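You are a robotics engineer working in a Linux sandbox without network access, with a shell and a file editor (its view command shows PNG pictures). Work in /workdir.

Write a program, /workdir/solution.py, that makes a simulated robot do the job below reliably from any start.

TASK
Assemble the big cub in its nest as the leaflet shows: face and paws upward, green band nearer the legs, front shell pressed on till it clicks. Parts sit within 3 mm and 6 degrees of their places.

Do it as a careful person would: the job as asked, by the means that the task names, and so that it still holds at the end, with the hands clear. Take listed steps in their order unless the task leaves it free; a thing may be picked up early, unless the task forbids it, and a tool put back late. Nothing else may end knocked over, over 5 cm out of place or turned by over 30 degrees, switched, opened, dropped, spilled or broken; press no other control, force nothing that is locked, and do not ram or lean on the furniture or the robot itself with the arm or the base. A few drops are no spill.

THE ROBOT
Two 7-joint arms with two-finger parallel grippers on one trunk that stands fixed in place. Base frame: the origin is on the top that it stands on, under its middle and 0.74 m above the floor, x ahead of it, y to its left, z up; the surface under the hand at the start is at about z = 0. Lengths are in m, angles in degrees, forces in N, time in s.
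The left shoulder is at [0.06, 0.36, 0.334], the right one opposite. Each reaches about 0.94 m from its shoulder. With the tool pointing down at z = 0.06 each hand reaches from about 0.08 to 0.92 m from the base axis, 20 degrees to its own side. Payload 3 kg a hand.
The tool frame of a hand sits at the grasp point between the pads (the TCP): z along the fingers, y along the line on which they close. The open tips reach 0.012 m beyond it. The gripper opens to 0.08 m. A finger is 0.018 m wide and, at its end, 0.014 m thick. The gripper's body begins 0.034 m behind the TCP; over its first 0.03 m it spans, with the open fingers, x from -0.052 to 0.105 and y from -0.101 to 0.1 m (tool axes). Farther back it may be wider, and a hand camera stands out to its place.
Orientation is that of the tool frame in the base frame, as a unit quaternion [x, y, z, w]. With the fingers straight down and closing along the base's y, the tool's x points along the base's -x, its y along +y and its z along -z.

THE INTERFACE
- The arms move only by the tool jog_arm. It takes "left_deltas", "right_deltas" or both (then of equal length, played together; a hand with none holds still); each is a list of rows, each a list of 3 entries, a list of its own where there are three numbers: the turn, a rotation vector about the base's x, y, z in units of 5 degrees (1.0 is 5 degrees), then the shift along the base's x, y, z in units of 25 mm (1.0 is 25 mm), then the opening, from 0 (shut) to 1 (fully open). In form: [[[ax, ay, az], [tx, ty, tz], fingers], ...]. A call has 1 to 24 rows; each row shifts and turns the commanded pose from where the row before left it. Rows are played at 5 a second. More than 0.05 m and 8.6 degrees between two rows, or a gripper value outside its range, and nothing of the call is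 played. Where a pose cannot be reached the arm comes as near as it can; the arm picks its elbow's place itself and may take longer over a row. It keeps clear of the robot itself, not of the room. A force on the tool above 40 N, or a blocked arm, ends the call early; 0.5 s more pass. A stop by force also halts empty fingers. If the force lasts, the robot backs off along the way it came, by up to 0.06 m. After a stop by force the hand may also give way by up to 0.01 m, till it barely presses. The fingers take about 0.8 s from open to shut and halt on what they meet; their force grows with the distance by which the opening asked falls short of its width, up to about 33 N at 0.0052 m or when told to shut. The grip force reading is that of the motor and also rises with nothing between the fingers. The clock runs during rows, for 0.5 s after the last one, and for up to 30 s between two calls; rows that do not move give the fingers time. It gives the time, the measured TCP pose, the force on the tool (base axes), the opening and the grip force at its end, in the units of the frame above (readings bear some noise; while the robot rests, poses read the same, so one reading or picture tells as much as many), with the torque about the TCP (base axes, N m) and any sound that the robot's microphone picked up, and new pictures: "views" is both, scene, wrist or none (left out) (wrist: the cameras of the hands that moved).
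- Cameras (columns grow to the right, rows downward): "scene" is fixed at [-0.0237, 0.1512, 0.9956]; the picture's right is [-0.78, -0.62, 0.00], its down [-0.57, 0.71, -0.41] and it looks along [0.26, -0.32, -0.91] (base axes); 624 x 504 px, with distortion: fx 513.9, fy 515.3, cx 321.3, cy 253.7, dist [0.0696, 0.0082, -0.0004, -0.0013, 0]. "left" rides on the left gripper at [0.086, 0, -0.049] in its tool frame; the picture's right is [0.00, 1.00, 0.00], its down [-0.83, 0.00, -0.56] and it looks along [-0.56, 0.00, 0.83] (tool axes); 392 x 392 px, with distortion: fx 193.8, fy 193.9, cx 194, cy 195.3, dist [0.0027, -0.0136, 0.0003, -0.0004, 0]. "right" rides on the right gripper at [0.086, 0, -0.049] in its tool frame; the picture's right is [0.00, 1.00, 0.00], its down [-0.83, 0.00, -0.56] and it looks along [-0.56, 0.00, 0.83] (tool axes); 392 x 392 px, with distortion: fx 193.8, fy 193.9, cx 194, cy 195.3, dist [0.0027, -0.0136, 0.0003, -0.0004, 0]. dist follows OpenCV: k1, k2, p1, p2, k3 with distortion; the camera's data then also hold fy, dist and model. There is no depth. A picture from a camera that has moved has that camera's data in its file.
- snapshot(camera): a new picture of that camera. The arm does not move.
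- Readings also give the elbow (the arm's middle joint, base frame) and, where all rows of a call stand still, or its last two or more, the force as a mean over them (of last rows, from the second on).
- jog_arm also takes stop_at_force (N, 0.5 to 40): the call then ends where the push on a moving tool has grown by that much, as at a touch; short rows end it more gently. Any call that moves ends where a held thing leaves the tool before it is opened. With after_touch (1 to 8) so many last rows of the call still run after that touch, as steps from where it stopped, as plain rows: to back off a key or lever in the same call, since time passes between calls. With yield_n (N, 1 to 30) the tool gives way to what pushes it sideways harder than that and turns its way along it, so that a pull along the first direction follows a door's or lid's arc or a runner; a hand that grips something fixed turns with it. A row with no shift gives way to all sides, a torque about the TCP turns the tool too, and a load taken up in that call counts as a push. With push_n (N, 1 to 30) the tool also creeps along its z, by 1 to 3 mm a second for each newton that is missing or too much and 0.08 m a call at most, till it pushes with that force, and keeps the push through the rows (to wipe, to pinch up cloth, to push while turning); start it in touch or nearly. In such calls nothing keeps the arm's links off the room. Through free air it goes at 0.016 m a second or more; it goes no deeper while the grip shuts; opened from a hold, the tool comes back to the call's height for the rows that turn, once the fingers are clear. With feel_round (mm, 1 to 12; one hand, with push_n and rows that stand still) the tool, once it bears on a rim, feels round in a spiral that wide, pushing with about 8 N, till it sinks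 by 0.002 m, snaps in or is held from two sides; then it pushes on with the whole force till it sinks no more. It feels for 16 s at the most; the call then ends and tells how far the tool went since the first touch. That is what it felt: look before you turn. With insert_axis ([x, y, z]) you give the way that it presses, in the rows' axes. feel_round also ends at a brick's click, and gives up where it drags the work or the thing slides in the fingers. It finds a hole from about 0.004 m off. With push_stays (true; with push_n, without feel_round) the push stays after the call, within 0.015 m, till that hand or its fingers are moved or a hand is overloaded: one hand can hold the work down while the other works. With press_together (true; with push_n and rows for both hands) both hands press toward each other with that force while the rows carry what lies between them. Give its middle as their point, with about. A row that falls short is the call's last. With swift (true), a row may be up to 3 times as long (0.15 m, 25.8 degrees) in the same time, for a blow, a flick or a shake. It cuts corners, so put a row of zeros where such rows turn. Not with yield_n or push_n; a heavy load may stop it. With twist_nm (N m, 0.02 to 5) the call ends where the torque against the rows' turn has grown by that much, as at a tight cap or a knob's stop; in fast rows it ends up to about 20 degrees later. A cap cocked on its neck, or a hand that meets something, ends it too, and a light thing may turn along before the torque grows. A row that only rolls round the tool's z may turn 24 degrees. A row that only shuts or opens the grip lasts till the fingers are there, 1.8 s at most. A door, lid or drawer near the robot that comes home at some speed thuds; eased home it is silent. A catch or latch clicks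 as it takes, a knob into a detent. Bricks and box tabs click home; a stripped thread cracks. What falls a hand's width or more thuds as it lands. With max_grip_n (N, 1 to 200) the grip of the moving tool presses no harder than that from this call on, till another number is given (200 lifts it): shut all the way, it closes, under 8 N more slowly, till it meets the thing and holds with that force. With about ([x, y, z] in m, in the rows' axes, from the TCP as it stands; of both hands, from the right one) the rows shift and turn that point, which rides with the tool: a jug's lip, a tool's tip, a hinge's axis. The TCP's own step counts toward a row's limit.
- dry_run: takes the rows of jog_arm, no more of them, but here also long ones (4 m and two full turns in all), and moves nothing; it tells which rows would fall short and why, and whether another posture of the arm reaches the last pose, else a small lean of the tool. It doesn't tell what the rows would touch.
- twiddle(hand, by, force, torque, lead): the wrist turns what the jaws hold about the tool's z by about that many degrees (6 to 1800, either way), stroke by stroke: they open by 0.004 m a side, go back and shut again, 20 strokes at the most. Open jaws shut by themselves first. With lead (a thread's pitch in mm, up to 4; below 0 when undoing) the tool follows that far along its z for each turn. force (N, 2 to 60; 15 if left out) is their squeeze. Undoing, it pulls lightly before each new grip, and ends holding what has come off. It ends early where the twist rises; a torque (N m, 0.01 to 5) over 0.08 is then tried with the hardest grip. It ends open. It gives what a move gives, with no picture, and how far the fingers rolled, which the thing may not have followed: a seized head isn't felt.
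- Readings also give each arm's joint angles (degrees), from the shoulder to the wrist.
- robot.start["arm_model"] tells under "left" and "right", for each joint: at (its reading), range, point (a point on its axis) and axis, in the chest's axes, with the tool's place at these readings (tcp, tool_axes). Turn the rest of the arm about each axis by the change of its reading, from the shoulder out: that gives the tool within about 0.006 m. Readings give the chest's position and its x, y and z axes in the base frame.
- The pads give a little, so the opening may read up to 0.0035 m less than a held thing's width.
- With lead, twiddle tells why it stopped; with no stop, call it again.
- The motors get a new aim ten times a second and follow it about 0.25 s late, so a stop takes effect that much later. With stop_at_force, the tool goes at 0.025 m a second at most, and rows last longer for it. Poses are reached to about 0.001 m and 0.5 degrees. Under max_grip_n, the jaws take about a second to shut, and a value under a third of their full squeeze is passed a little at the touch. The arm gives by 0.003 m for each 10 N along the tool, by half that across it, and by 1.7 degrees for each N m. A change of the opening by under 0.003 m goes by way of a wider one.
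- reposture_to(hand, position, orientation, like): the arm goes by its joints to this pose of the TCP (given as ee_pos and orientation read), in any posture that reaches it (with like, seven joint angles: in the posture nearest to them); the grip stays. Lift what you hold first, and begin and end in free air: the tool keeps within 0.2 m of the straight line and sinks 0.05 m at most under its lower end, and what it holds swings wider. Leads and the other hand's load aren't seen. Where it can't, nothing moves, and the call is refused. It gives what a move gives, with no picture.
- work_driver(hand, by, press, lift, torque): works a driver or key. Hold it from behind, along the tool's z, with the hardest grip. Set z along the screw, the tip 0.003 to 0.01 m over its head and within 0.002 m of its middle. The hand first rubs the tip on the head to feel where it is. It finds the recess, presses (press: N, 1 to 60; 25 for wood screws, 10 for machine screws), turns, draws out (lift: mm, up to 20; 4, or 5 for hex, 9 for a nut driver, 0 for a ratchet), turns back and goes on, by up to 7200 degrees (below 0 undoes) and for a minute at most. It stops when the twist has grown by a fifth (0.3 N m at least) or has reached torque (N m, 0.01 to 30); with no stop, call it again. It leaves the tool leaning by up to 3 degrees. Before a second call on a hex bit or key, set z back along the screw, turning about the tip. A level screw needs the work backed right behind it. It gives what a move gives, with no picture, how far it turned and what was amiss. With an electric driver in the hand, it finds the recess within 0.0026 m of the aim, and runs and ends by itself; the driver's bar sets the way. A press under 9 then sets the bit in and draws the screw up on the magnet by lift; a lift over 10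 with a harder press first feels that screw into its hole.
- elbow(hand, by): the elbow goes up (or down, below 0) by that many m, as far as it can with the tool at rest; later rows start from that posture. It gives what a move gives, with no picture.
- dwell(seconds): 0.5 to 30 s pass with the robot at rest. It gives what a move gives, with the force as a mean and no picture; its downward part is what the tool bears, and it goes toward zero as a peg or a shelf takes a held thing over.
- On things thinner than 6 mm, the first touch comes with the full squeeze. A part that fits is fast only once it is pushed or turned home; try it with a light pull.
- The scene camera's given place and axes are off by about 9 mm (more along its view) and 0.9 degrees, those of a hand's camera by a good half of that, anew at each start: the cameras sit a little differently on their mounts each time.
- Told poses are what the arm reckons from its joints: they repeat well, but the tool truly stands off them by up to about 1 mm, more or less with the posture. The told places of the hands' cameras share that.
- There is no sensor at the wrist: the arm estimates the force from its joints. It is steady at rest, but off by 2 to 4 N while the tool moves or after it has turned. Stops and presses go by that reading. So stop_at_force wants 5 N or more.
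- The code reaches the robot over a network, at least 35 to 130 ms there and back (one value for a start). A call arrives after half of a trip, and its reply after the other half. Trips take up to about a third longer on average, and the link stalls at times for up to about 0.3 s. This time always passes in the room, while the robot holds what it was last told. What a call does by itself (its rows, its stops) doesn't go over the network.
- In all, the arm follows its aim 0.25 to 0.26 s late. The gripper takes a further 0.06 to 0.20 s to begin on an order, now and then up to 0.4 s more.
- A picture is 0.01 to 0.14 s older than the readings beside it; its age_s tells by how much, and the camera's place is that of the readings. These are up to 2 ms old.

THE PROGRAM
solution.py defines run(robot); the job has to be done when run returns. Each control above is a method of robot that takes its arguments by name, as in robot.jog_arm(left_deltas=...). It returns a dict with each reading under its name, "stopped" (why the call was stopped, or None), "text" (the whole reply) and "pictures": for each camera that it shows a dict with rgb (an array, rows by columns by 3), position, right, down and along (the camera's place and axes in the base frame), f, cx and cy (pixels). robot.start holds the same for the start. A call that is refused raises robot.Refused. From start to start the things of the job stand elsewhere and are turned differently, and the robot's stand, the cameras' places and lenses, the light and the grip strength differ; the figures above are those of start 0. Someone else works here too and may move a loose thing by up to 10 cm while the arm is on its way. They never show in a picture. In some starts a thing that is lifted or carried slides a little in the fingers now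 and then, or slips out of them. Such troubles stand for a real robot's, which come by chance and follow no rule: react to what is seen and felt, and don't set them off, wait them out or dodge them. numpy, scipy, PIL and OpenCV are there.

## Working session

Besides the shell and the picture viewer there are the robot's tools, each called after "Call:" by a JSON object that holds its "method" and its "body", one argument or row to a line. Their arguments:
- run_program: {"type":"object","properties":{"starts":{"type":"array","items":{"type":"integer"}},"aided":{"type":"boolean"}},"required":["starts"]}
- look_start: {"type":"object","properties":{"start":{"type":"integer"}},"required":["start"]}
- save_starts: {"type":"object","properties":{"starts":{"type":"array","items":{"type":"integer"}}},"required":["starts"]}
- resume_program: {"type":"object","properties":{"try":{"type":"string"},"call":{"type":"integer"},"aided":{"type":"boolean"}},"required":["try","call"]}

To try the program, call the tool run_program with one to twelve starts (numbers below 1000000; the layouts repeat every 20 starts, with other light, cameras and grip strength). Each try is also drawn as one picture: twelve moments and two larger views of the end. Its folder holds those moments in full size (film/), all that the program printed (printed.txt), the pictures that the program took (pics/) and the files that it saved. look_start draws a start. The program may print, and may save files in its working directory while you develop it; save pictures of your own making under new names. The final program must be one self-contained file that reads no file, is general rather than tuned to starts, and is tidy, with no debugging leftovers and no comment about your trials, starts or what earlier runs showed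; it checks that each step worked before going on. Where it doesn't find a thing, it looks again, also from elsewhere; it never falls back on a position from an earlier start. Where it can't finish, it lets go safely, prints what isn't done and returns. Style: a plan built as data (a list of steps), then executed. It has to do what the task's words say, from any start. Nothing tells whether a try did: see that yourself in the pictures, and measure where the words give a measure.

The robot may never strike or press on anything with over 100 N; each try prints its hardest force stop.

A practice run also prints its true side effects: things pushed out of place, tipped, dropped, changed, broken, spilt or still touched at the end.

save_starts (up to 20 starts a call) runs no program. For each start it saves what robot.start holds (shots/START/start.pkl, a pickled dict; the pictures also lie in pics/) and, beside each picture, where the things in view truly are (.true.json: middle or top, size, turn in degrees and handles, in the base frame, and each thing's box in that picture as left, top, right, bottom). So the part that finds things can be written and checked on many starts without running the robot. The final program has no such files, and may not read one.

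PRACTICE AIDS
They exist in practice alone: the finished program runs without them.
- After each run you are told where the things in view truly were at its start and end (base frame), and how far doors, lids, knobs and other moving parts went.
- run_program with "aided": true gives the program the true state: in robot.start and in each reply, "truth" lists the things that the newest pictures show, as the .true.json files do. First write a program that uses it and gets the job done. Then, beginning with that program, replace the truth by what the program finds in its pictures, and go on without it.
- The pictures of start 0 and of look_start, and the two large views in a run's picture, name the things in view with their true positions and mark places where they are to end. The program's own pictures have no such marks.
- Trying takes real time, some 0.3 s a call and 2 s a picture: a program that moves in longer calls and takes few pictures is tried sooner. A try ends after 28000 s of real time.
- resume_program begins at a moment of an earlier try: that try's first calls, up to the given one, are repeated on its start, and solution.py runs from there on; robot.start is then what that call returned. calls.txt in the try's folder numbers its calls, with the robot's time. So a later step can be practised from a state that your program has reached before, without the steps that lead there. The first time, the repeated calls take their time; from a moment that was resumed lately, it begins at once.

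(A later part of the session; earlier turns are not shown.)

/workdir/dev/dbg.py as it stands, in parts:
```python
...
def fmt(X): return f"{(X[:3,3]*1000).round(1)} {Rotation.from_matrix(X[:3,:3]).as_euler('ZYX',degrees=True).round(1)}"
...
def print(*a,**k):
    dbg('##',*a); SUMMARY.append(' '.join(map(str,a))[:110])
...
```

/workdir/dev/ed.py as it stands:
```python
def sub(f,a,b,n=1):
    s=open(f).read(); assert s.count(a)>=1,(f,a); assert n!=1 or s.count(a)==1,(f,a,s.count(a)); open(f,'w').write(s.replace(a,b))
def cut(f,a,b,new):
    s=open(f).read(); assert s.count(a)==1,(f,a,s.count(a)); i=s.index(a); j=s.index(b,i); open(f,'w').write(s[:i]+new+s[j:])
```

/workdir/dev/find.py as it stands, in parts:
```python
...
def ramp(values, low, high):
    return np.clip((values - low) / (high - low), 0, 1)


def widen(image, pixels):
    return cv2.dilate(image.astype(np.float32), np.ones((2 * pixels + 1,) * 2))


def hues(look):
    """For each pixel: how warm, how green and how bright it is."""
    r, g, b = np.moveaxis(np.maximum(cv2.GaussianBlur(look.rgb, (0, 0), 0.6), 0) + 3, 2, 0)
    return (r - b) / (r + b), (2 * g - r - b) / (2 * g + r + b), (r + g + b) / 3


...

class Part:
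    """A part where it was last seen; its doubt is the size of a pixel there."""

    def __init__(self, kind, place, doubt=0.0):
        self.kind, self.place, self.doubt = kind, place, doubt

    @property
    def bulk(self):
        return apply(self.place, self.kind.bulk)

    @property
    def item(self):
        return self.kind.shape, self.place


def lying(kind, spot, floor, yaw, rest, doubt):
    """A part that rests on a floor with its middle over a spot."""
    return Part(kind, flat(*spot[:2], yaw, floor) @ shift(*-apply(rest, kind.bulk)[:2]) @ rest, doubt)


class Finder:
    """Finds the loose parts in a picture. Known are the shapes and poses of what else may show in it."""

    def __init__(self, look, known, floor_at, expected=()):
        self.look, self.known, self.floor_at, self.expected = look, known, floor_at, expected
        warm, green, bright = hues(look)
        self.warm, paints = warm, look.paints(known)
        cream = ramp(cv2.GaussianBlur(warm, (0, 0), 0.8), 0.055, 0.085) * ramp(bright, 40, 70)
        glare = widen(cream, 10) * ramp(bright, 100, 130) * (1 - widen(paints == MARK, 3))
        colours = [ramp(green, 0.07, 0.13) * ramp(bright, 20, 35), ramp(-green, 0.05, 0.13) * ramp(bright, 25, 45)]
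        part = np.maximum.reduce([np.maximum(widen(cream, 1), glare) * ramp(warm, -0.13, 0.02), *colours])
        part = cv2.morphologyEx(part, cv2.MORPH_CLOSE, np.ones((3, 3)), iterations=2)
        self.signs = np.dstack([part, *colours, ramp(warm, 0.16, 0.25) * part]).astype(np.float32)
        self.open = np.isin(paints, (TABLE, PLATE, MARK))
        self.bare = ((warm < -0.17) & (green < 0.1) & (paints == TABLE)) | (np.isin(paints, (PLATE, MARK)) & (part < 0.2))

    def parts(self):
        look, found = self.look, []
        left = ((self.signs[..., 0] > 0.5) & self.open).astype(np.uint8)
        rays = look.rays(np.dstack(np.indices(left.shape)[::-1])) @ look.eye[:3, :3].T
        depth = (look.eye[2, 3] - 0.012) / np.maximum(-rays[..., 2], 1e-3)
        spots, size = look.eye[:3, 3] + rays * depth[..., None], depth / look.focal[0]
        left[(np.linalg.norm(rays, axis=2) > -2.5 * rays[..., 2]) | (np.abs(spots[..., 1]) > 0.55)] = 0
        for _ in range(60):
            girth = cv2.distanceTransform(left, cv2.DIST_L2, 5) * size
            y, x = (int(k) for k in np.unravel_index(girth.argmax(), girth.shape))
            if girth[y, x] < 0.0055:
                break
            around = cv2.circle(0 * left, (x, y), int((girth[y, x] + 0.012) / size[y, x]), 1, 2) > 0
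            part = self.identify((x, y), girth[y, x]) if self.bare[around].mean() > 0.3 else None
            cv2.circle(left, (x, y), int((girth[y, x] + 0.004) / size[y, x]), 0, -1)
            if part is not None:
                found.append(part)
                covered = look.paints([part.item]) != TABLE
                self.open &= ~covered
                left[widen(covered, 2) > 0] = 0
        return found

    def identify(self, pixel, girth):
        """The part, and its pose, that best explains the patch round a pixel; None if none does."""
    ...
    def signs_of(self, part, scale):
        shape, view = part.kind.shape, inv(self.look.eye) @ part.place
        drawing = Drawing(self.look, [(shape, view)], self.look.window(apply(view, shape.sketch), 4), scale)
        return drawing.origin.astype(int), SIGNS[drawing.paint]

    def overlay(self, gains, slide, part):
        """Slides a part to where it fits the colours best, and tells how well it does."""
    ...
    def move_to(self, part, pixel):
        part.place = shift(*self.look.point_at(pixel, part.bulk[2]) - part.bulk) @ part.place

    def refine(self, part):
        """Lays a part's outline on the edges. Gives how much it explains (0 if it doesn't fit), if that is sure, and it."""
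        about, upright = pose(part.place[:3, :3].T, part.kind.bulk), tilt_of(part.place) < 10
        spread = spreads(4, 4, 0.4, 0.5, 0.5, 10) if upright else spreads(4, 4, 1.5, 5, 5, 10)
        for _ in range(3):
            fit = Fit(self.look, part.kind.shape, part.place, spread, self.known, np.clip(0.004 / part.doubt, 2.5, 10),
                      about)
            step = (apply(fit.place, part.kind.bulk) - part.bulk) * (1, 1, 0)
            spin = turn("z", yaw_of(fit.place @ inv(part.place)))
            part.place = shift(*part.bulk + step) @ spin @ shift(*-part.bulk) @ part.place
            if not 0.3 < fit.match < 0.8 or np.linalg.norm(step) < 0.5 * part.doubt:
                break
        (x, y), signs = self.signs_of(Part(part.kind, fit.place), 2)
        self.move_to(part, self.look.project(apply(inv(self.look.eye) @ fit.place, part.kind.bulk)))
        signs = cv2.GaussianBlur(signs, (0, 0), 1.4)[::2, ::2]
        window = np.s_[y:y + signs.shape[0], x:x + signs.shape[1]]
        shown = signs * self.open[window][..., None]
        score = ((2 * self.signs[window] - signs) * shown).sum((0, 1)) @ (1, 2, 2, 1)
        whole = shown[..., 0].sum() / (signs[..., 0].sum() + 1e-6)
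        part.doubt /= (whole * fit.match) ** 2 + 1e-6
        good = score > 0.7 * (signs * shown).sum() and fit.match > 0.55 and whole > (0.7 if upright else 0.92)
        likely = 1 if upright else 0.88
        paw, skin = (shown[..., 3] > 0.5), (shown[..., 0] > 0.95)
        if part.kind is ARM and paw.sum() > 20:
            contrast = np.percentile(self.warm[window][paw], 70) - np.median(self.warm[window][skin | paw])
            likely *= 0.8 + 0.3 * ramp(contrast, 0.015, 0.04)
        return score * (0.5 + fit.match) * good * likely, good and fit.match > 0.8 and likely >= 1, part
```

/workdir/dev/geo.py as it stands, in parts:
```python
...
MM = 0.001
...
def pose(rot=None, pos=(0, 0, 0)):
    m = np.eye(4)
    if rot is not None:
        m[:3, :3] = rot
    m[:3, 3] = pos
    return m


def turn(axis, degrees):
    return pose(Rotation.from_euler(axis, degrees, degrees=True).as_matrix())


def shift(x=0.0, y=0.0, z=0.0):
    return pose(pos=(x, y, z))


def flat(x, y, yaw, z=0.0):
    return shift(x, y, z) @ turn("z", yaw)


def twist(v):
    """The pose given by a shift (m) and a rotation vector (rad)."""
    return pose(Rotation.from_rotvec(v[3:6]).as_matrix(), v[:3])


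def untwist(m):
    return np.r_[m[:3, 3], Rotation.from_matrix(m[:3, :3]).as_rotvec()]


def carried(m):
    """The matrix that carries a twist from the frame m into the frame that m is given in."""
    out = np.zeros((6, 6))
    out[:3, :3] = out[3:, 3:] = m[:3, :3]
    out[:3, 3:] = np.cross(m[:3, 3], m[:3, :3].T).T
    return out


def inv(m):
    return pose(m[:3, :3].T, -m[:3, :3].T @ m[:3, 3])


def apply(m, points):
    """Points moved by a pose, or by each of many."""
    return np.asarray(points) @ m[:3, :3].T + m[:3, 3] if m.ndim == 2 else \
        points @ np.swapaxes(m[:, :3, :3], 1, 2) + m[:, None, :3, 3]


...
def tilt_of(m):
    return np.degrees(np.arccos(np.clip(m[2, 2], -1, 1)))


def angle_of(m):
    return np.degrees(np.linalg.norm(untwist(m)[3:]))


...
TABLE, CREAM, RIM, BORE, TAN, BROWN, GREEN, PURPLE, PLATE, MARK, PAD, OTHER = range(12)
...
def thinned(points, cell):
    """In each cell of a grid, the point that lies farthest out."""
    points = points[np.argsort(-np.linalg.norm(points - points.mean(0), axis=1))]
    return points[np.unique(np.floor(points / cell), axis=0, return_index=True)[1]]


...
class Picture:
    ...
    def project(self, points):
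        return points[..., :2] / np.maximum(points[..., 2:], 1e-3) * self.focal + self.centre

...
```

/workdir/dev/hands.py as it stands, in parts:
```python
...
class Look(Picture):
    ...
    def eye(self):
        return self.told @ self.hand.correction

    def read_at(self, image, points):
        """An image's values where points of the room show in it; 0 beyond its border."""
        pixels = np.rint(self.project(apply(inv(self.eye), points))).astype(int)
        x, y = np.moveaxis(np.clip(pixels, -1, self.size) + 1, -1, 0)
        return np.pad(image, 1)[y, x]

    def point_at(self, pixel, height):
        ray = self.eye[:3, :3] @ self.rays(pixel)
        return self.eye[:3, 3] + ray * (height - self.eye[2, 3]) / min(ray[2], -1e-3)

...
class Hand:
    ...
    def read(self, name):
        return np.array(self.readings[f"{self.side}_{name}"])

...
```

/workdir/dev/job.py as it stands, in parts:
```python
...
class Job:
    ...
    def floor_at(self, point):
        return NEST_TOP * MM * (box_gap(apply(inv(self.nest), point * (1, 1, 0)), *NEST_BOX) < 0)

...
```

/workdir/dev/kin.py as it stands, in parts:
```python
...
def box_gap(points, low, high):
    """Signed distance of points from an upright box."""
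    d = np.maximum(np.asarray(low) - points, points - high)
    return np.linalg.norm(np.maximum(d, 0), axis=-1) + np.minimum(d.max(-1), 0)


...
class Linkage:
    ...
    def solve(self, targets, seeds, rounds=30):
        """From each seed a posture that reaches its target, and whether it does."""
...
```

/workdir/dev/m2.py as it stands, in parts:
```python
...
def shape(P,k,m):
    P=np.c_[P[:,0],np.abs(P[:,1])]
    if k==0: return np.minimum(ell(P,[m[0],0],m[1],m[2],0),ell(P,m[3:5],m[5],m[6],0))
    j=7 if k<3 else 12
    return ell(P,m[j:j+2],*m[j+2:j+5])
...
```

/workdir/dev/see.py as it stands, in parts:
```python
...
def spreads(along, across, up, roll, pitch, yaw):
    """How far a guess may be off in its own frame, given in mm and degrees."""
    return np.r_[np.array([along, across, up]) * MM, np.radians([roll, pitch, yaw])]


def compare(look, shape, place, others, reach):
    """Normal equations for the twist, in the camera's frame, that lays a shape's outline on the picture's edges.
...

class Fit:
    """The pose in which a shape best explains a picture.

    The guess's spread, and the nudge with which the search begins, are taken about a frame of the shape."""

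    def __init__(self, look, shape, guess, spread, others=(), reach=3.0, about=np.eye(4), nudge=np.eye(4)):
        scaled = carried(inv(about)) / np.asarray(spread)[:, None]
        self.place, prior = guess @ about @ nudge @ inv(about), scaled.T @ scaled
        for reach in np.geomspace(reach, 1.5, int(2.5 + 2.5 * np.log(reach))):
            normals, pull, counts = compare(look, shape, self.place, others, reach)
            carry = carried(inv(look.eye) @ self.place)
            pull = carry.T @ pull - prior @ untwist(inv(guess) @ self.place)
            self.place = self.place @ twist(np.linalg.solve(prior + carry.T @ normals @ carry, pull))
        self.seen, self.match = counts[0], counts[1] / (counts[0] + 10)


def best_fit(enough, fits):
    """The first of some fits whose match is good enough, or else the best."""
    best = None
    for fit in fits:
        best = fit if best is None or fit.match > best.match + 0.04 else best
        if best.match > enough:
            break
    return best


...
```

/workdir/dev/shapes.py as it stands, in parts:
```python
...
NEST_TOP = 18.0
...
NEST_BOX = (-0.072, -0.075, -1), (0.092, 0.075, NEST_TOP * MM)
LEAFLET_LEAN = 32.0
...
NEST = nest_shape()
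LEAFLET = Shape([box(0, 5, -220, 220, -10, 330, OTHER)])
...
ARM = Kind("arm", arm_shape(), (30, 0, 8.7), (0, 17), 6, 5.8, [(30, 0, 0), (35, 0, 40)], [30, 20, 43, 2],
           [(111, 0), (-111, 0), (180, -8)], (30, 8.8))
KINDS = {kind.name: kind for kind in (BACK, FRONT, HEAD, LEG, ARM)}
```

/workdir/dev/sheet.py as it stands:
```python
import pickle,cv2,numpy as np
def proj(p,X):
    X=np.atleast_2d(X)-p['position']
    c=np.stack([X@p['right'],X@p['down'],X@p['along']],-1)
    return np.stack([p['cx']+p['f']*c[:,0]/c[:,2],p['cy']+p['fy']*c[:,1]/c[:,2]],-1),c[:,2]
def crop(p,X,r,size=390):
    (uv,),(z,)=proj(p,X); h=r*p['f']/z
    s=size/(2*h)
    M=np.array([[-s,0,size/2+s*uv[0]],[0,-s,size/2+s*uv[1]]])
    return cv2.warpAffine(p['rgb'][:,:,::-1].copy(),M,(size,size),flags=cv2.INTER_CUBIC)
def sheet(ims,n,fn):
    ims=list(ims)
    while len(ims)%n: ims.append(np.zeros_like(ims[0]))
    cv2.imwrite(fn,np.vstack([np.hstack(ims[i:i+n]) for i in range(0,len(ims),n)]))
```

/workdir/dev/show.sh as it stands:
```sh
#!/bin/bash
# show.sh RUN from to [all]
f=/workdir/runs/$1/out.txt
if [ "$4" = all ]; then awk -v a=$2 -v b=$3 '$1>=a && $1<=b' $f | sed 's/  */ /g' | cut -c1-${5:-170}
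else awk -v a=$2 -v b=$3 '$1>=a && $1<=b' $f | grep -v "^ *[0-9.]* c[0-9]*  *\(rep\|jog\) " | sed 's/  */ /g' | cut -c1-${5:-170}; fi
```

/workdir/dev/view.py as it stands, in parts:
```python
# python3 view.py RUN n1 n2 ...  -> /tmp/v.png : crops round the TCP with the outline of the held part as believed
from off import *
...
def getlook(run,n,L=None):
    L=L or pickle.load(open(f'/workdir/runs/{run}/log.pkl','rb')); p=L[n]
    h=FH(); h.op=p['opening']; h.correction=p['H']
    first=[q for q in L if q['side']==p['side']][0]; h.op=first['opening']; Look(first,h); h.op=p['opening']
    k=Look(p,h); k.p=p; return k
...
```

```bash
cd /workdir/dev; cp job.py job_v4.py; cp find.py find_v4.py; cp see.py see_v4.py; python3 - <<'E'
from ed import *
cut('see.py','class Fit:','def best_fit','''class Fit:
    """The pose in which a shape best explains a picture, or a list of pictures.

    The guess's spread, and the nudge with which the search begins, are taken about a frame of the shape."""

    def __init__(self, looks, shape, guess, spread, others=(), reach=3.0, about=np.eye(4), nudge=np.eye(4)):
        scaled = carried(inv(about)) / np.asarray(spread)[:, None]
        self.place, prior = guess @ about @ nudge @ inv(about), scaled.T @ scaled
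        for reach in np.geomspace(reach, 1.5, int(2.5 + 2.5 * np.log(reach))):
            normals, pull, counts = prior, -prior @ untwist(inv(guess) @ self.place), 0
            for look in looks if isinstance(looks, list) else [looks]:
                a, b, count = compare(look, shape, self.place, others, reach)
                carry = carried(inv(look.eye) @ self.place)
                normals, pull, counts = normals + carry.T @ a @ carry, pull + carry.T @ b, counts + count
            self.place = self.place @ twist(np.linalg.solve(normals, pull))
        self.seen, self.match = counts[0], counts[1] / (counts[0] + 10)


''')
sub('find.py','''        self.open = np.isin(paints, (TABLE, PLATE, MARK))
''','''        self.open = np.isin(paints, (TABLE, PLATE, MARK))
        self.votes = (part * (1 - widen(~self.open, 1)) - 2 * (1 - widen(part, 1))) * (paints != OTHER)
        self.riddles = []  # where there is something that no resting part explains
''')
sub('find.py','''            part = self.identify((x, y), girth[y, x]) if self.bare[around].mean() > 0.3 else None
            cv2.circle(left, (x, y), int((girth[y, x] + 0.004) / size[y, x]), 0, -1)
            if part is not None:
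''','''            cv2.circle(left, (x, y), int((girth[y, x] + 0.004) / size[y, x]), 0, -1)
            if self.bare[around].mean() < 0.3:
                continue
            part = None if self.on_nest(look.point_at((x, y), 0.03)) else self.identify((x, y), girth[y, x])
            if part is None:
                self.riddles.append(look.point_at((x, y), 0.02))
            else:
''')
E
sed -n '/def identify/,$p' find.py | grep -n floor
```

```text
4:        floor = self.floor_at(look.point_at(pixel, 0.03))
5:        spot = look.point_at(pixel, floor + 0.012)
11:            scores = [self.overlay(gains, slide, lying(kind, spot, floor, 15 * k, kind.rests[0], size))[0]
19:            tries = [self.overlay(gains, slide, lying(kind, spot, floor, yaw, rest, size))
27:            upright = lying(part.kind, part.bulk, floor, yaw_of(part.place), part.kind.rests[0], size)
```

```bash
cd /workdir/dev; python3 - <<'E'
from ed import *
cut('find.py','class Part:','        warm, green, bright = hues(look)\n        self.warm','''class Part:
    """A part where it was last seen. Its doubt is about the size of a pixel there; 0 if it was seen from all round."""

    def __init__(self, kind, place, doubt=0.0):
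        self.kind, self.place, self.doubt = kind, place, doubt

    @property
    def bulk(self):
        return apply(self.place, self.kind.bulk)

    @property
    def item(self):
        return self.kind.shape, self.place


def alike(part, place, distance, degrees):
    return (np.linalg.norm(part.bulk - apply(place, part.kind.bulk)) < distance
            and angle_of(inv(place) @ part.place) < degrees)


def lying(kind, spot, yaw, rest, doubt):
    """A part that rests on the table with its middle over a spot."""
    return Part(kind, flat(*spot[:2], yaw) @ shift(*-apply(rest, kind.bulk)[:2]) @ rest, doubt)


def nest_gap(nest, points):
    """How far points lie from the nest as seen from above; below 0 over it."""
    return box_gap(apply(inv(nest), points) * (1, 1, 0) - (0, 0, 0.5), *NEST_BOX)


class Finder:
    """Finds the parts that rest on the table in a picture. Known are the shapes and poses of all else, the nest first."""

    def __init__(self, look, known, expected=()):
        self.look, self.known, self.expected = look, known, expected
''')
sub('find.py','''        look, found = self.look, []
''','''        look, nest, found = self.look, self.known[0][1], []
''')
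sub('find.py','''            part = None if self.on_nest(look.point_at((x, y), 0.03)) else self.identify((x, y), girth[y, x])
            if part is None:
''','''            on_table = nest_gap(nest, look.point_at((x, y), NEST_TOP * MM)) > 0
            part = self.identify((x, y), girth[y, x]) if on_table else None
            if part is None or nest_gap(nest, apply(part.place, part.kind.shape.sketch)).min() < -0.005:
''')
sub('find.py','''        floor = self.floor_at(look.point_at(pixel, 0.03))
        spot = look.point_at(pixel, floor + 0.012)
''','''        spot = look.point_at(pixel, 0.012)
''')
sub('find.py','spot, floor, ','spot, ',2)
sub('find.py','part.bulk, floor, ','part.bulk, ')
cut('find.py','        (x, y), signs = self.signs_of(Part(part.kind, fit.place), 2)','        return score * (0.5 + fit.match) * good','''        self.move_to(part, self.look.project(apply(inv(self.look.eye) @ fit.place, part.kind.bulk)))
        score, most, whole, paw = self.rate(Part(part.kind, fit.place))
        part.doubt /= (whole * fit.match) ** 2 + 1e-6
        good = score > 0.7 * most and fit.match > 0.55 and whole > (0.7 if upright else 0.92)
        likely = paw * (1 if upright else 0.88)
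''')
open('find.py','a').write('''
    def rate(self, part):
        """How well a part explains the colours, the most it could, the share of it in view, and a factor for its paw."""
        (x, y), signs = self.signs_of(part, 2)
        signs = cv2.GaussianBlur(signs, (0, 0), 1.4)[::2, ::2]
        window = np.s_[y:y + signs.shape[0], x:x + signs.shape[1]]
        shown = signs * self.open[window][..., None]
        score = ((2 * self.signs[window] - signs) * shown).sum((0, 1)) @ (1, 2, 2, 1)
        paw, skin, factor = (shown[..., 3] > 0.5), (shown[..., 0] > 0.95), 1
        if part.kind is ARM and paw.sum() > 20:
            contrast = np.percentile(self.warm[window][paw], 70) - np.median(self.warm[window][skin | paw])
            factor = 0.8 + 0.3 * ramp(contrast, 0.015, 0.04)
        return score, (signs * shown).sum(), shown[..., 0].sum() / (signs[..., 0].sum() + 1e-6), factor


def rough_poses(kind, votes, corner, cell, rng):
    """Some different poses in which a part's skin gathers the most votes of a grid."""
    skin = rng.choice(kind.shape.cloud, 150) - kind.bulk
    begins = np.argwhere(votes > 0.5 * votes.max())
    middles = corner + cell * rng.choice(begins, 3000)
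    turns = Rotation.from_euler("ZYX", rng.uniform(-1, 1, (3000, 3)) * (180, 50, 180), degrees=True)

    def gathered(middles, turns):
        cells = (skin @ np.swapaxes(turns.as_matrix(), 1, 2) + middles[:, None] - corner) / cell
        return ndimage.map_coordinates(votes, np.moveaxis(cells, 2, 0), order=1, cval=-len(skin) / 30).mean(1)

    scores = gathered(middles, turns)
    for count, step in zip(np.geomspace(1000, 100, 60).astype(int), np.geomspace(1, 0.2, 60)):
        keep = np.argsort(-scores)[:count]
        middles, turns, scores = middles[keep], turns[keep], scores[keep]
        moved = middles + rng.normal(0, 0.003 * step, (count, 3))
        turned = turns * Rotation.from_rotvec(rng.normal(0, step, (count, 3)) * (0.5, 0.2, 0.2))
        better = (gains := gathered(moved, turned)) > scores
        middles[better], scores[better] = moved[better], gains[better]
        turns = Rotation.from_quat(np.where(better[:, None], turned.as_quat(), turns.as_quat()))
    found = []
    for k in np.argsort(-scores):
        place = pose(turns[k].as_matrix(), middles[k]) @ shift(*-kind.bulk)
        found += [] if any(alike(Part(kind, other), place, 0.005, 25) for other in found) else [place]
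    return found[:5] + [m @ shift(*kind.bulk) @ turn(axis, 180) @ shift(*-kind.bulk) for m in found[:1] for axis in "xz"]


def find_anyhow(looks, known, kinds, spot, guesses):
    """The part that best explains pictures of a spot from all round, however it lies; None if none does."""
    finders, cell, corner = [Finder(look, known) for look in looks], 0.002, spot * (1, 1, 0) - (0.09, 0.09, 0)
    grid = corner + cell * np.moveaxis(np.indices((91, 91, 36)), 0, 3)
    votes = sum(finder.look.read_at(finder.votes, grid) for finder in finders)
    if votes.max() > 0:
        rng = np.random.default_rng(0)
        guesses = guesses + [Part(kind, m) for kind in kinds for m in rough_poses(kind, votes, corner, cell, rng)]

    def settled(part):
        fit = Fit(looks, part.kind.shape, part.place, spreads(3, 3, 3, 12, 8, 8), known, 4, shift(*part.kind.bulk))
        part = Part(part.kind, fit.place)
        colours = sum(score * paw for score, _, _, paw in (finder.rate(part) for finder in finders))
        return colours + 5 * fit.seen * (2 * fit.match - 1), fit.match, part

    best = sorted(map(settled, guesses), key=lambda t: -t[0])[:2]
    _, match, part = max(best + [settled(t[2]) for t in best], key=lambda t: t[0], default=(0, 0, None))
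    return part if match > 0.6 else None
''')
E
cat > t18.py <<'E'
# t18.py RUN kinds x,y n n n n : multi-view search
from view import *
from sheet import sheet
import find
def fixtures(p): return [(NEST,p['nest']),(LEAFLET,p['leaflet']@turn('y',LEAFLET_LEAN))]+[(KINDS[n.split()[-1] if n.split()[-1] in KINDS else n].shape,m) for n,m in p['fitted'].items()]
run=sys.argv[1]; L=pickle.load(open(f'/workdir/runs/{run}/log.pkl','rb'))
ks=[getlook(run,int(n),L) for n in sys.argv[4:]]; p=ks[0].p
spot=np.r_[eval(sys.argv[3]),0]
known=fixtures(p)+[(KINDS[n].shape,m) for n,m in p['loose'] if np.linalg.norm(apply(m,KINDS[n].bulk)-spot)>0.05]
of=find.Fit
class F2(of):
    def __init__(s,l,sh,g,*a,**k): of.__init__(s,l,sh,g,*a,**k); print('  ',fmt(g),'->',fmt(s.place),round(s.match,2),round(s.seen))
find.Fit=F2
t=time.time(); r=find_anyhow(ks,known,[KINDS[k] for k in sys.argv[2].split(',')],spot,[]); print(time.time()-t, r and (r.kind.name,fmt(r.place),tilt_of(r.place)))
print([(t['name'],t['centre'],t['yaw'],t['tilt']) for t in ks[0].p['truth'] if np.linalg.norm(np.subtract(t['centre'],spot))<0.07 and 'nest' not in t['name']])
sheet([overlay(k,[r.item]+known[2:] if r else [],r.bulk if r else spot,0.05,300) for k in ks],4,'/tmp/v.png')
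E
./show.sh 025_start9 340 530 | grep "look\|DROP" | head -12; ./show.sh 025_start10 160 300 | grep "look\|DROP"; ./show.sh 025_start13 80 200 | grep "look\|DROP"
```

```text
 347.3 c216 look 43 search/gaze right
 362.2 c223 look 44 search/gaze left
 374.4 c230 look 45 search/gaze right
 393.5 c237 look 46 search/gaze left
 404.2 c241 look 47 search/gaze left
 415.3 c246 look 48 search/gaze right
 427.3 c250 look 49 search/gaze right
 439.5 c256 look 50 search/gaze left
 447.4 c262 look 51 search/gaze right
 455.4 c267 look 52 search/gaze left
 466.2 c272 look 53 search/gaze right
 475.7 c277 look 54 search/gaze left
 161.7 c102 look 21 deliver/release right
 168.2 c105 look 22 verify/gaze right
 177.1 c109 look 23 fetch/hover right
 181.4 c112 look 24 fetch/grip right
 185.2 c115 look 25 fit/fetch right
 195.7 c123 ## DROP left leg ([0.201, -0.01, 0.016], 142.0, 89)
 201.9 c128 look 26 recover/release right
 218.3 c137 look 27 fetch/hover left
 222.4 c140 look 28 fetch/grip left
 227.7 c144 look 29 fit/fetch left
 232.2 c148 look 30 _line_up/line_up left
 235.0 c150 look 31 _line_up/line_up left
 237.8 c152 look 32 _line_up/line_up left
 246.1 c157 look 33 fit/deliver left
 252.6 c161 look 34 deliver/release left
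 259.2 c166 look 35 fetch/hover left
 279.2 c177 look 36 fetch/hover right
 298.0 c187 look 37 fetch/hover left
 87.7 c57 look 10 fetch/hover right
 92.1 c60 look 11 fetch/grip right
 97.2 c64 look 12 fit/fetch right
 110.5 c72 ## DROP back shell ([0.241, 0.08, 0.024], -85.0, 0)
 116.9 c77 look 13 recover/release right
 127.9 c81 look 14 search/gaze right
 140.1 c85 look 15 fetch/hover right
 156.3 c91 look 16 search/gaze left
 168.3 c97 look 17 fetch/hover right
 184.4 c102 look 18 search/gaze left
 196.8 c108 look 19 fetch/hover right
```

```bash
cd /workdir/dev; python3 t18.py 025_start9 leg 0.25,0.06 43 44 45 46; cp /tmp/v.png /tmp/a.png; python3 t18.py 025_start10 leg 0.21,-0.01 35 36 37 38; cp /tmp/v.png /tmp/b.png; python3 t18.py 025_start13 "back shell" 0.24,0.08 13 14 16 18 | tail -4; python3 -c "
import cv2,numpy as np
cv2.imwrite('/tmp/v.png',np.vstack([cv2.imread(f'/tmp/{k}.png') for k in 'abv']))"
```

```text
   [231.8  85.5  53.6] [ 170.5   86.3 -178. ] -> [234.4  91.6  54.1] [-143.1   86.4 -111.6] 0.34 225
   [250.   77.9  50. ] [  12.8   81.8 -148.6] -> [250.9  79.3  48.6] [  13.4   80.2 -146.8] 0.4 219
   [238.   84.8  59. ] [ 163.4   79.8 -178.9] -> [239.8  87.5  59. ] [ 156.3   77.6 -173.6] 0.42 221
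   [248.9  81.2  57.1] [ -13.1   78.8 -178.8] -> [249.2  82.8  55.5] [ -10.1   78.8 -178.9] 0.32 234
   [236.6  89.3  52.1] [ 145.5   80.8 -176. ] -> [237.   89.8  52.4] [135.3  82.1 179.4] 0.39 199
   [250.4  81.7  52.4] [170.5  86.3   2. ] -> [252.5  82.5  53.9] [-170.1   85.9   29.1] 0.31 238
   [227.9  86.1  -8.3] [ -9.5 -86.3 178. ] -> [232.1  96.   -7.8] [ -97.8  -79.9 -105. ] 0.34 297
   [239.8  87.5  59. ] [ 156.3   77.6 -173.6] -> [240.1  87.8  59.2] [ 154.8   76.1 -172.1] 0.43 220
   [237.   89.8  52.4] [135.3  82.1 179.4] -> [237.1  89.6  52.1] [133.1  81.9 177.3] 0.38 203
3.4213876724243164 None
[('back shell', [0.291, 0.08, 0.024], -89.0, 0), ('big cub leg', [0.257, 0.101, 0.032], 56.0, 0), ('big cub leg', [0.252, 0.085, 0.036], 60.0, 38)]
   [221.9 -13.3  29.5] [137.   34.6 -81.5] -> [223.1 -13.   31.2] [139.9  32.7 -87.5] 0.53 589
   [227.8 -14.6  29.1] [143.8  34.2 -66.2] -> [225.5 -12.   27.6] [144.   29.5 -80.4] 0.56 606
   [221.1  -9.7  28.4] [ 143.4   27.6 -104.9] -> [223.9 -10.3  28. ] [144.7  28.9 -87.4] 0.72 608
   [220.1 -18.4  35.3] [125.6  50.6 -64. ] -> [220.8 -19.6  36.1] [126.2  49.7 -62.2] 0.24 658
   [214.3 -24.9  38.3] [155.6  35.6 111. ] -> [213.9 -24.8  37.5] [156.1  35.5 110.4] 0.28 666
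   [207.9 -26.   31.8] [137.   34.6  98.5] -> [206.3 -23.6  29.4] [136.4  33.8  98.7] 0.41 541
   [184.5  21.5  -5.7] [-43.  -34.6  81.5] -> [182.9  21.4  -5.8] [-40.8 -33.2  79. ] 0.28 778
   [223.9 -10.3  28. ] [144.7  28.9 -87.4] -> [224.2 -10.5  28.2] [144.7  28.9 -87.3] 0.71 600
   [225.5 -12.   27.6] [144.   29.5 -80.4] -> [225.  -11.2  27.7] [144.4  27.2 -88. ] 0.73 620
3.7595765590667725 ('leg', '[225.  -11.2  27.7] [144.4  27.2 -88. ]', np.float64(88.19469019005007))
[('big cub leg', [0.201, -0.01, 0.016], 142.0, 89), ('big cub leg', [0.256, 0.001, 0.032], 60.0, 0)]
   [239.3  66.8  24.7] [ 41.6  52.5 -50.1] -> [239.3  67.   24.7] [ 42.1  52.  -50.1] 0.4 661
   [239.2  67.9  23.2] [-134.9  -49.3   44.8] -> [238.8  68.7  23.2] [-132.4  -48.2   41.9] 0.43 661
3.403991222381592 None
[('back shell', [0.241, 0.08, 0.024], -85.0, 0)]
```

View /tmp/v.png

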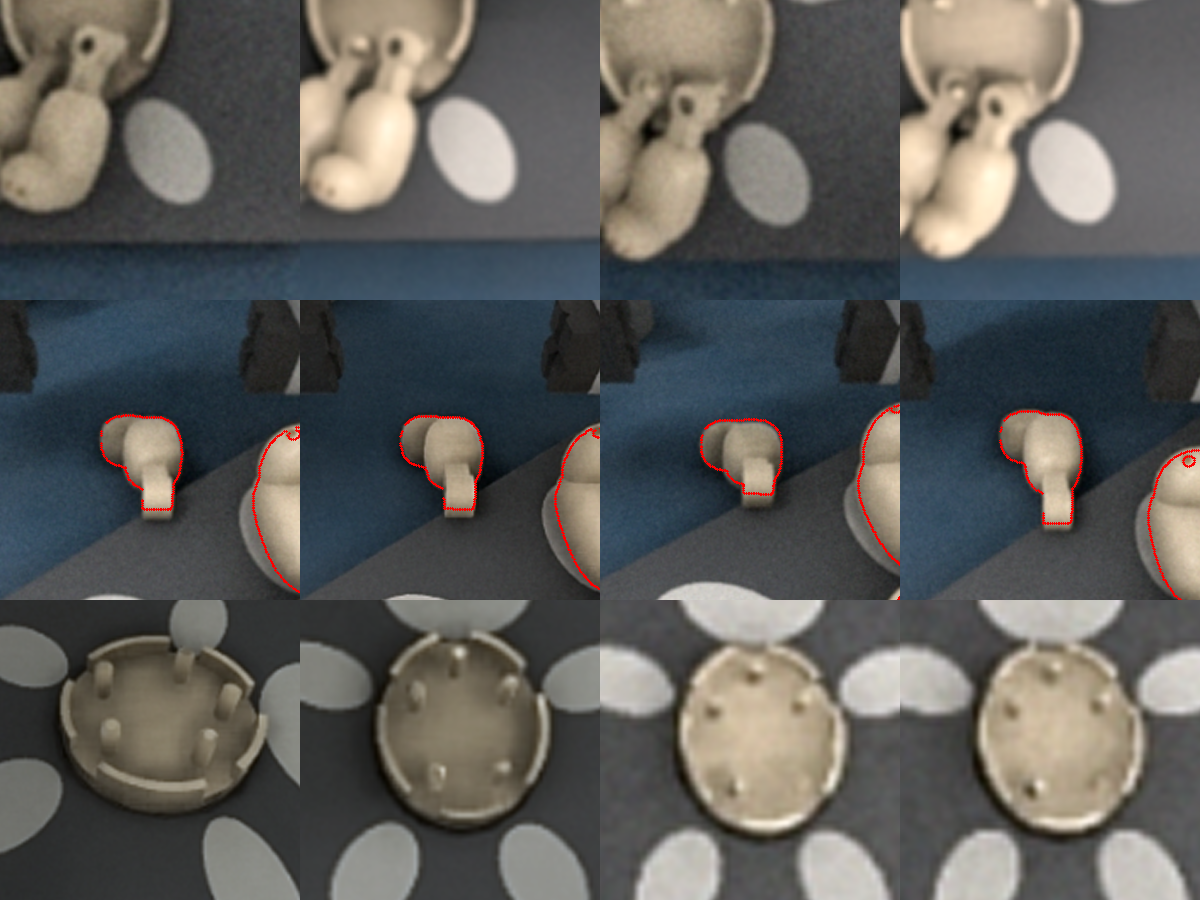

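```bash
cd /workdir/dev; python3 - <<'E'
from ed import *
sub('find.py','''        self.votes = (part * (1 - widen(~self.open, 1)) - 2 * (1 - widen(part, 1))) * (paints != OTHER)
''','''        self.unexplained = (part > 0.5) & (widen(~self.open, 2) == 0)
        self.astray = cv2.distanceTransform(((part < 0.5) & (paints != OTHER)).astype(np.uint8), cv2.DIST_L2, 5)
''')
cut('find.py','def rough_poses','    def settled(part)','''class Riddle:
    """What pictures of a spot from all round show beyond the known things: a part that may lie in any way."""

    def __init__(self, looks, known, spot):
        self.looks, self.known, self.rng = looks, known, np.random.default_rng(0)
        self.finders = [Finder(look, known) for look in looks]
        grid = spot * (1, 1, 0) + np.mgrid[-22:23, -22:23, 2:14].reshape(3, -1).T * 0.004
        votes = sum(f.look.read_at(f.unexplained - np.minimum(f.astray, 2), grid) for f in self.finders)
        self.begins = grid[votes >= max(0.6 * votes.max(), 1)]
        self.patches = []
        for finder in self.finders:
            pixels = np.argwhere(finder.unexplained)[:, ::-1]
            near = cKDTree(finder.look.project(apply(inv(finder.look.eye), self.begins))).query(pixels)[0] < 12
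            self.patches.append(self.rng.choice(pixels[near], 40) if near.any() else pixels[:0])

    def misfit(self, skins):
        """For sets of points: how far they stray from what shows a part, and how much of the riddle they leave bare."""
        total = 0
        for finder, patch in zip(self.finders, self.patches):
            pixels = finder.look.project(apply(inv(finder.look.eye), skins)).astype(np.float32)
            astray = cv2.remap(finder.astray, pixels[..., 0], pixels[..., 1], cv2.INTER_LINEAR)
            gaps = np.abs((pixels @ np.complex64([1, 1j]))[:, None] - np.complex64(patch @ (1, 1j))[:, None]).min(2)
            total = total + 3 * ramp(astray, 0, 8).mean(1) + ramp(gaps, 2.5, 12).sum(1) / 40
        return total

    def rough_poses(self, kind):
        """Some different poses that fit roughly, found by climbing from many random ones."""
        rng = self.rng
        skin = thinned(kind.shape.cloud, (5 if kind.barrel else 8.5) * MM) - kind.bulk
        middles = rng.choice(self.begins, 1500)
        turns = Rotation.from_euler("ZYX", rng.uniform(-1, 1, (1500, 3)) * (180, 40, 180), degrees=True).as_matrix()
        costs = self.misfit(skin @ np.swapaxes(turns, 1, 2) + middles[:, None])
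        for count, step in zip(np.geomspace(300, 40, 70).astype(int), np.geomspace(1, 0.2, 70)):
            keep = np.argsort(costs)[:count]
            middles, turns, costs = middles[keep], turns[keep], costs[keep]
            moved = middles + rng.normal(0, 0.003 * step, (count, 3))
            turned = turns @ Rotation.from_rotvec(rng.normal(0, step, (count, 3)) * (0.5, 0.2, 0.2)).as_matrix()
            tried = self.misfit(skin @ np.swapaxes(turned, 1, 2) + moved[:, None])
            better = tried < costs
            middles[better], turns[better], costs[better] = moved[better], turned[better], tried[better]
        found, middle = [], shift(*kind.bulk)
        for k in np.argsort(costs):
            part = Part(kind, pose(turns[k], middles[k]) @ inv(middle))
            found += [] if any(alike(part, other.place, 0.005, 25) for other in found) else [part]
        return found[:5] + [Part(kind, found[0].place @ middle @ turn(axis, 180) @ inv(middle)) for axis in "xyz"]

''')
s=open('find.py').read(); s=s[:s.index('    def settled(part)')]+'''    def settle(self, part):
        """Lays a part on the edges of all pictures. Gives how much it explains, its match, and it."""
        kind = part.kind
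        fit = Fit(self.looks, kind.shape, part.place, spreads(3, 3, 3, 12, 8, 8), self.known, 4, shift(*kind.bulk))
        part = Part(kind, fit.place)
        colours = sum(score * paw for score, _, _, paw in (finder.rate(part) for finder in self.finders))
        return colours + 5 * fit.seen * (2 * fit.match - 1), fit.match, part

    def solve(self, kinds, guesses):
        """The part that explains it best, of these kinds or from these guesses; None if none does."""
        guesses = guesses + [part for kind in kinds if len(self.begins) for part in self.rough_poses(kind)]
        best = sorted(map(self.settle, guesses), key=lambda t: -t[0])[:2]
        _, match, part = max(best + [self.settle(t[2]) for t in best], key=lambda t: t[0], default=(0, 0, None))
        return part if match > 0.6 else None
'''
open('find.py','w').write(s)
sub('t18.py',"find_anyhow(ks,known,[KINDS[k] for k in sys.argv[2].split(',')],spot,[])","Riddle(ks,known,spot).solve([KINDS[k] for k in sys.argv[2].split(',')],[])")
E
python3 t18.py 025_start9 leg 0.25,0.08 43 44 45 46; cp /tmp/v.png /tmp/a.png; python3 t18.py 025_start10 leg 0.21,-0.01 35 36 37 38; cp /tmp/v.png /tmp/b.png; python3 t18.py 025_start13 "back shell" 0.24,0.08 13 14 16 18 ; python3 -c "
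import cv2,numpy as np
cv2.imwrite('/tmp/v.png',np.vstack([cv2.imread(f'/tmp/{k}.png') for k in 'abv']))"
```

```text
   [235.8 118.4  42.8] [-100.3   42.8  -65.6] -> [234.9 117.6  44.4] [-103.7   43.4  -78.5] 0.34 294
   [237.  119.8  11.2] [-101.1  -19.4  -61.9] -> [235.8 121.2   9.5] [-100.4  -19.1  -67.5] 0.29 296
   [237.1 120.3  33.8] [-101.1   35.7  -64.7] -> [235.3 119.4  34.4] [-100.    41.1  -64.8] 0.36 279
   [235.7 121.1  14.8] [-100.9  -25.3  -88.2] -> [233.4 122.5  14.6] [ -97.7  -28.2 -105. ] 0.43 284
   [237. 123.  22.] [-100.3  -26.4 -122.6] -> [236.5 124.7  21.2] [ -99.6  -20.9 -121.7] 0.27 332
   [251.8 110.   48.6] [-100.3   42.8  114.4] -> [252.2 109.   49.9] [-100.6   42.7  120.1] 0.27 301
   [243.7  65.2   6.5] [  79.7  -42.8 -114.4] -> [243.8  65.8   8.6] [  85.7  -50.8 -139.7] 0.31 214
   [227.6  73.6   0.7] [ 79.7 -42.8  65.6] -> [227.5  75.3   0.9] [ 84.4 -53.1  77.7] 0.25 301
   [233.4 122.5  14.6] [ -97.7  -28.2 -105. ] -> [232.5 122.3  13. ] [ -95.6  -29.3 -108.4] 0.52 238
   [235.3 119.4  34.4] [-100.    41.1  -64.8] -> [234.9 119.2  36.2] [-100.    41.7  -66.5] 0.38 298
4.23919677734375 None
[('back shell', [0.291, 0.08, 0.024], -89.0, 0), ('big cub leg', [0.257, 0.101, 0.032], 56.0, 0), ('big cub leg', [0.252, 0.085, 0.036], 60.0, 38)]
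   [223.8 -10.1  18.4] [144.2  22.7 -78.5] -> [225.9 -11.8  25.8] [144.2  23.8 -88.6] 0.81 662
   [220.7  -7.2  14.5] [144.3  25.5 -73.5] -> [225.1 -11.2  25.7] [144.4  25.5 -86.4] 0.73 627
   [216.4  -5.   13.8] [ 143.9   14.2 -111.2] -> [220.7  -7.5  18.6] [ 142.8   18.8 -100. ] 0.44 586
   [213.6  -0.7   3.1] [146.6  16.4 -85.3] -> [216.6  -4.    9.8] [146.9  20.4 -82.4] 0.31 487
   [224.3 -11.7  27.5] [ 141.9   23.2 -102.5] -> [225.9 -11.9  26.2] [144.2  24.  -88.8] 0.8 654
   [211.7 -24.3  21.8] [144.2  22.7 101.5] -> [212.9 -24.3  23.3] [145.2  22.   99.7] 0.5 641
   [165.4   9.2  -2.1] [ -35.8  -22.7 -101.5] -> [168.8   7.7   2.1] [ -36.6  -22.8 -100.2] 0.43 648
   [177.4  23.4  -5.6] [-35.8 -22.7  78.5] -> [179.1  23.1  -2.9] [-36.  -25.6  89.2] 0.31 762
   [225.9 -11.8  25.8] [144.2  23.8 -88.6] -> [225.9 -11.9  26.1] [144.2  23.9 -88.6] 0.79 651
   [225.9 -11.9  26.2] [144.2  24.  -88.8] -> [226.  -11.9  26.2] [144.2  23.9 -88.7] 0.8 652
4.356856346130371 ('leg', '[225.9 -11.8  25.8] [144.2  23.8 -88.6]', np.float64(88.70868042460286))
[('big cub leg', [0.201, -0.01, 0.016], 142.0, 89), ('big cub leg', [0.256, 0.001, 0.032], 60.0, 0)]
   [244.7  76.1  33.6] [  13.3   16.1 -160. ] -> [244.9  74.7  34.2] [  14.3   12.7 -157.1] 0.56 520
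   [236.5  79.2   7.9] [-176.9  -18.7    1.3] -> [236.   78.5  10. ] [-174.7  -19.7   -0.3] 0.53 636
   [236.7  79.3   8.6] [ 6.9 20.6  3.3] -> [236.9  79.2   9.6] [ 7.4 17.8  3.9] 0.58 639
   [247.3  74.6  34.5] [-163.7  -23.9  155.2] -> [246.4  74.6  33.5] [-160.7  -17.7  153.8] 0.48 531
   [239.   73.   10.2] [ 38.   20.8 -19.4] -> [238.9  74.1   8.5] [ 39.   21.2 -15. ] 0.41 622
   [236.8  82.6  11.9] [13.3 16.1 20. ] -> [238.2  81.7   9.7] [10.7 10.8 15.3] 0.57 627
   [236.8  82.6  11.9] [-166.7  -16.1  -20. ] -> [237.   81.7  11. ] [-168.   -14.2  -15.6] 0.5 603
   [244.7  76.1  33.6] [-166.7  -16.1  160. ] -> [242.6  75.3  34.5] [-167.9   -5.   162.9] 0.64 478
   [242.6  75.3  34.5] [-167.9   -5.   162.9] -> [241.1  76.2  34.8] [-168.2    1.3  170.5] 0.72 464
   [238.2  81.7   9.7] [10.7 10.8 15.3] -> [239.5  80.8   9.2] [ 8.5  5.5 10.1] 0.66 608
4.135268688201904 ('back shell', '[241.1  76.2  34.8] [-168.2    1.3  170.5]', np.float64(170.37294645967506))
[('back shell', [0.241, 0.08, 0.024], -85.0, 0)]
```

View /tmp/v.png

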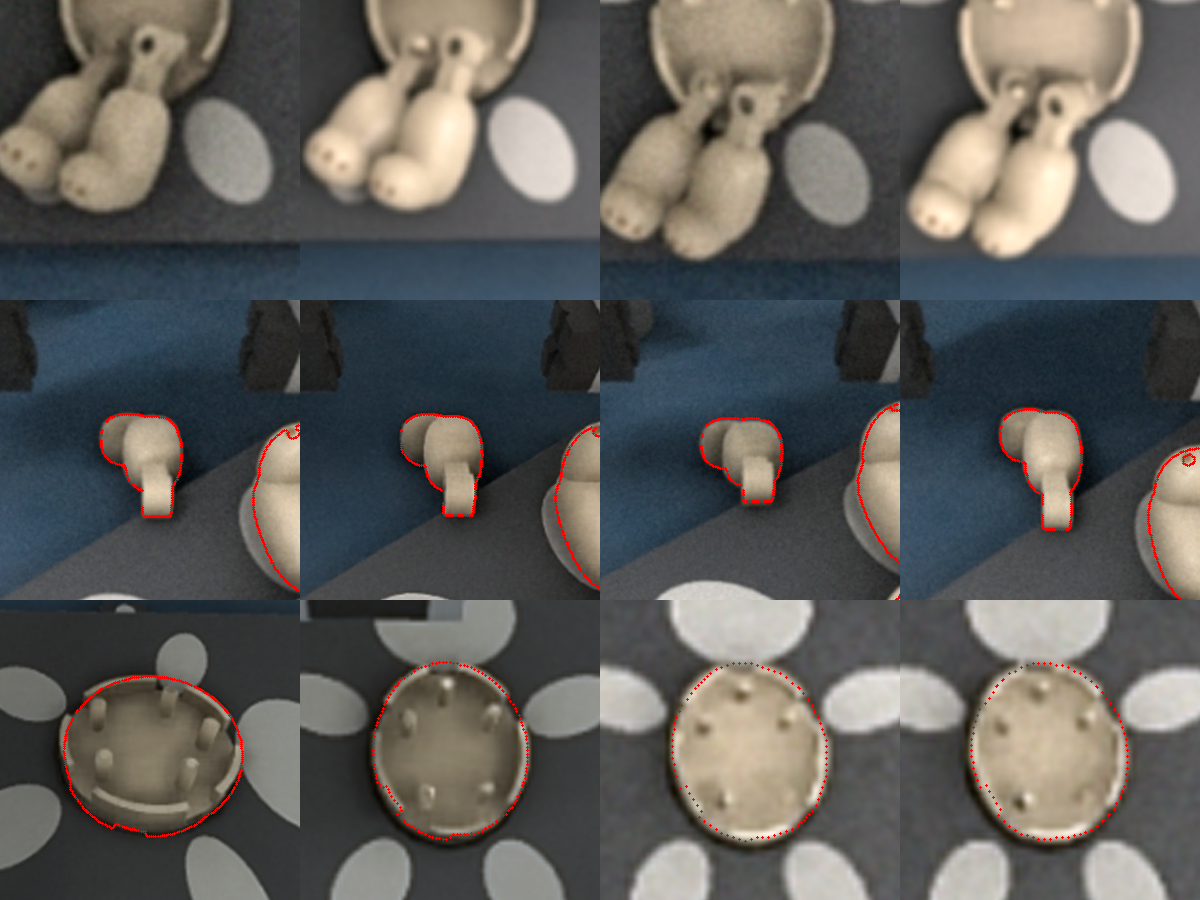

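```bash
cd /workdir/dev; python3 - <<'E'
import pickle
L=pickle.load(open('/workdir/runs/025_start9/log.pkl','rb'))
for n in (41,42,43,46): print(n,L[n]['tag'],list(L[n]['fitted']),[a for a,_ in L[n]['loose']])
E
./show.sh 025_start9 300 350 | cut -c1-200
```

```text
41 fit/fetch ['back shell', 'left leg'] ['arm', 'head', 'arm', 'front shell']
42 recover/release ['back shell', 'left leg'] ['arm', 'head', 'arm', 'front shell']
43 search/gaze ['back shell', 'left leg'] ['arm', 'head', 'arm', 'front shell', 'arm']
46 search/gaze ['back shell', 'left leg'] ['arm', 'head', 'arm', 'front shell', 'arm']
 307.4 c193 look 39 fetch/hover right
 307.4 c193 notice 39 [('front shell', '[352.8 223.6 0. ] [-13.8 0. 0. ]', 0.3), ('leg', '[297.9 241.8 -0. ] [121.6 0. 0. ]', 0.7)] missing []
 312.8 c196 look 40 fetch/grip right
 312.8 c196 fit grip leg [298.5 241.4 -0.2] [121.6 -0. -0.2] moved [-0.7 -0.2 -0.2] [-0.1 -0. -0.2] m 0.89 seen 297
 316.6 c199 look 41 fit/fetch right
 316.6 c199 truth [([0.288, 0.258, 0.049], 32.0, 0)]
 316.6 c199 fit gauge leg [298.7 240.8 34.9] [121.5 0. -0.5] moved [-1. 0. -0.3] [-0.1 0. -0.3] m 0.89 seen 156
 316.6 c199 grasp [30.8 -0.1 16.4] [ 0.1 -10.2 0.4] part [298.7 240.8 34.9] [121.5 0. -0.5]
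 328.5 c207 ## DROP right leg ([0.252, 0.085, 0.036], 60.0, 38)
 334.7 c212 look 42 recover/release right
 334.7 c212 TILTED big cub leg [0.252, 0.085, 0.036] 60.0 38
 334.7 c212 notice 42 [('arm', '[213.1 94. 31.7] [-18.8 -8. 180. ]', 2.3)] missing ['leg']
 347.3 c216 look 43 search/gaze right
 347.3 c216 TILTED big cub leg [0.252, 0.085, 0.036] 60.0 38
 347.3 c216 notice 43 [] missing ['leg']
```

```bash
cd /workdir/dev; cat >> t18.py <<'E'
R=Riddle(ks,known,spot); ims=[]
for f,pt in zip(R.finders,R.patches):
    im=(np.dstack([f.astray==0,f.unexplained,~f.open])*200).astype(np.uint8); im=im//2+np.clip(f.look.rgb[:,:,::-1],0,255).astype(np.uint8)//2
    for q in pt: im[q[1],q[0]]=255
    c=f.look.project(apply(inv(f.look.eye),spot)); M=np.array([[-2,0,150+2*c[0]],[0,-2,150+2*c[1]]]); ims.append(cv2.warpAffine(im,M,(300,300)))
cv2.imwrite('/tmp/v.png',np.vstack([cv2.imread('/tmp/v.png'),np.hstack(ims)]))
print(R.begins.min(0),R.begins.max(0),len(R.begins))
E
python3 t18.py 025_start9 leg 0.25,0.08 43 44 45 46 | tail -1
```

```text
[0.226 0.072 0.008] [0.266 0.124 0.052] 372
```

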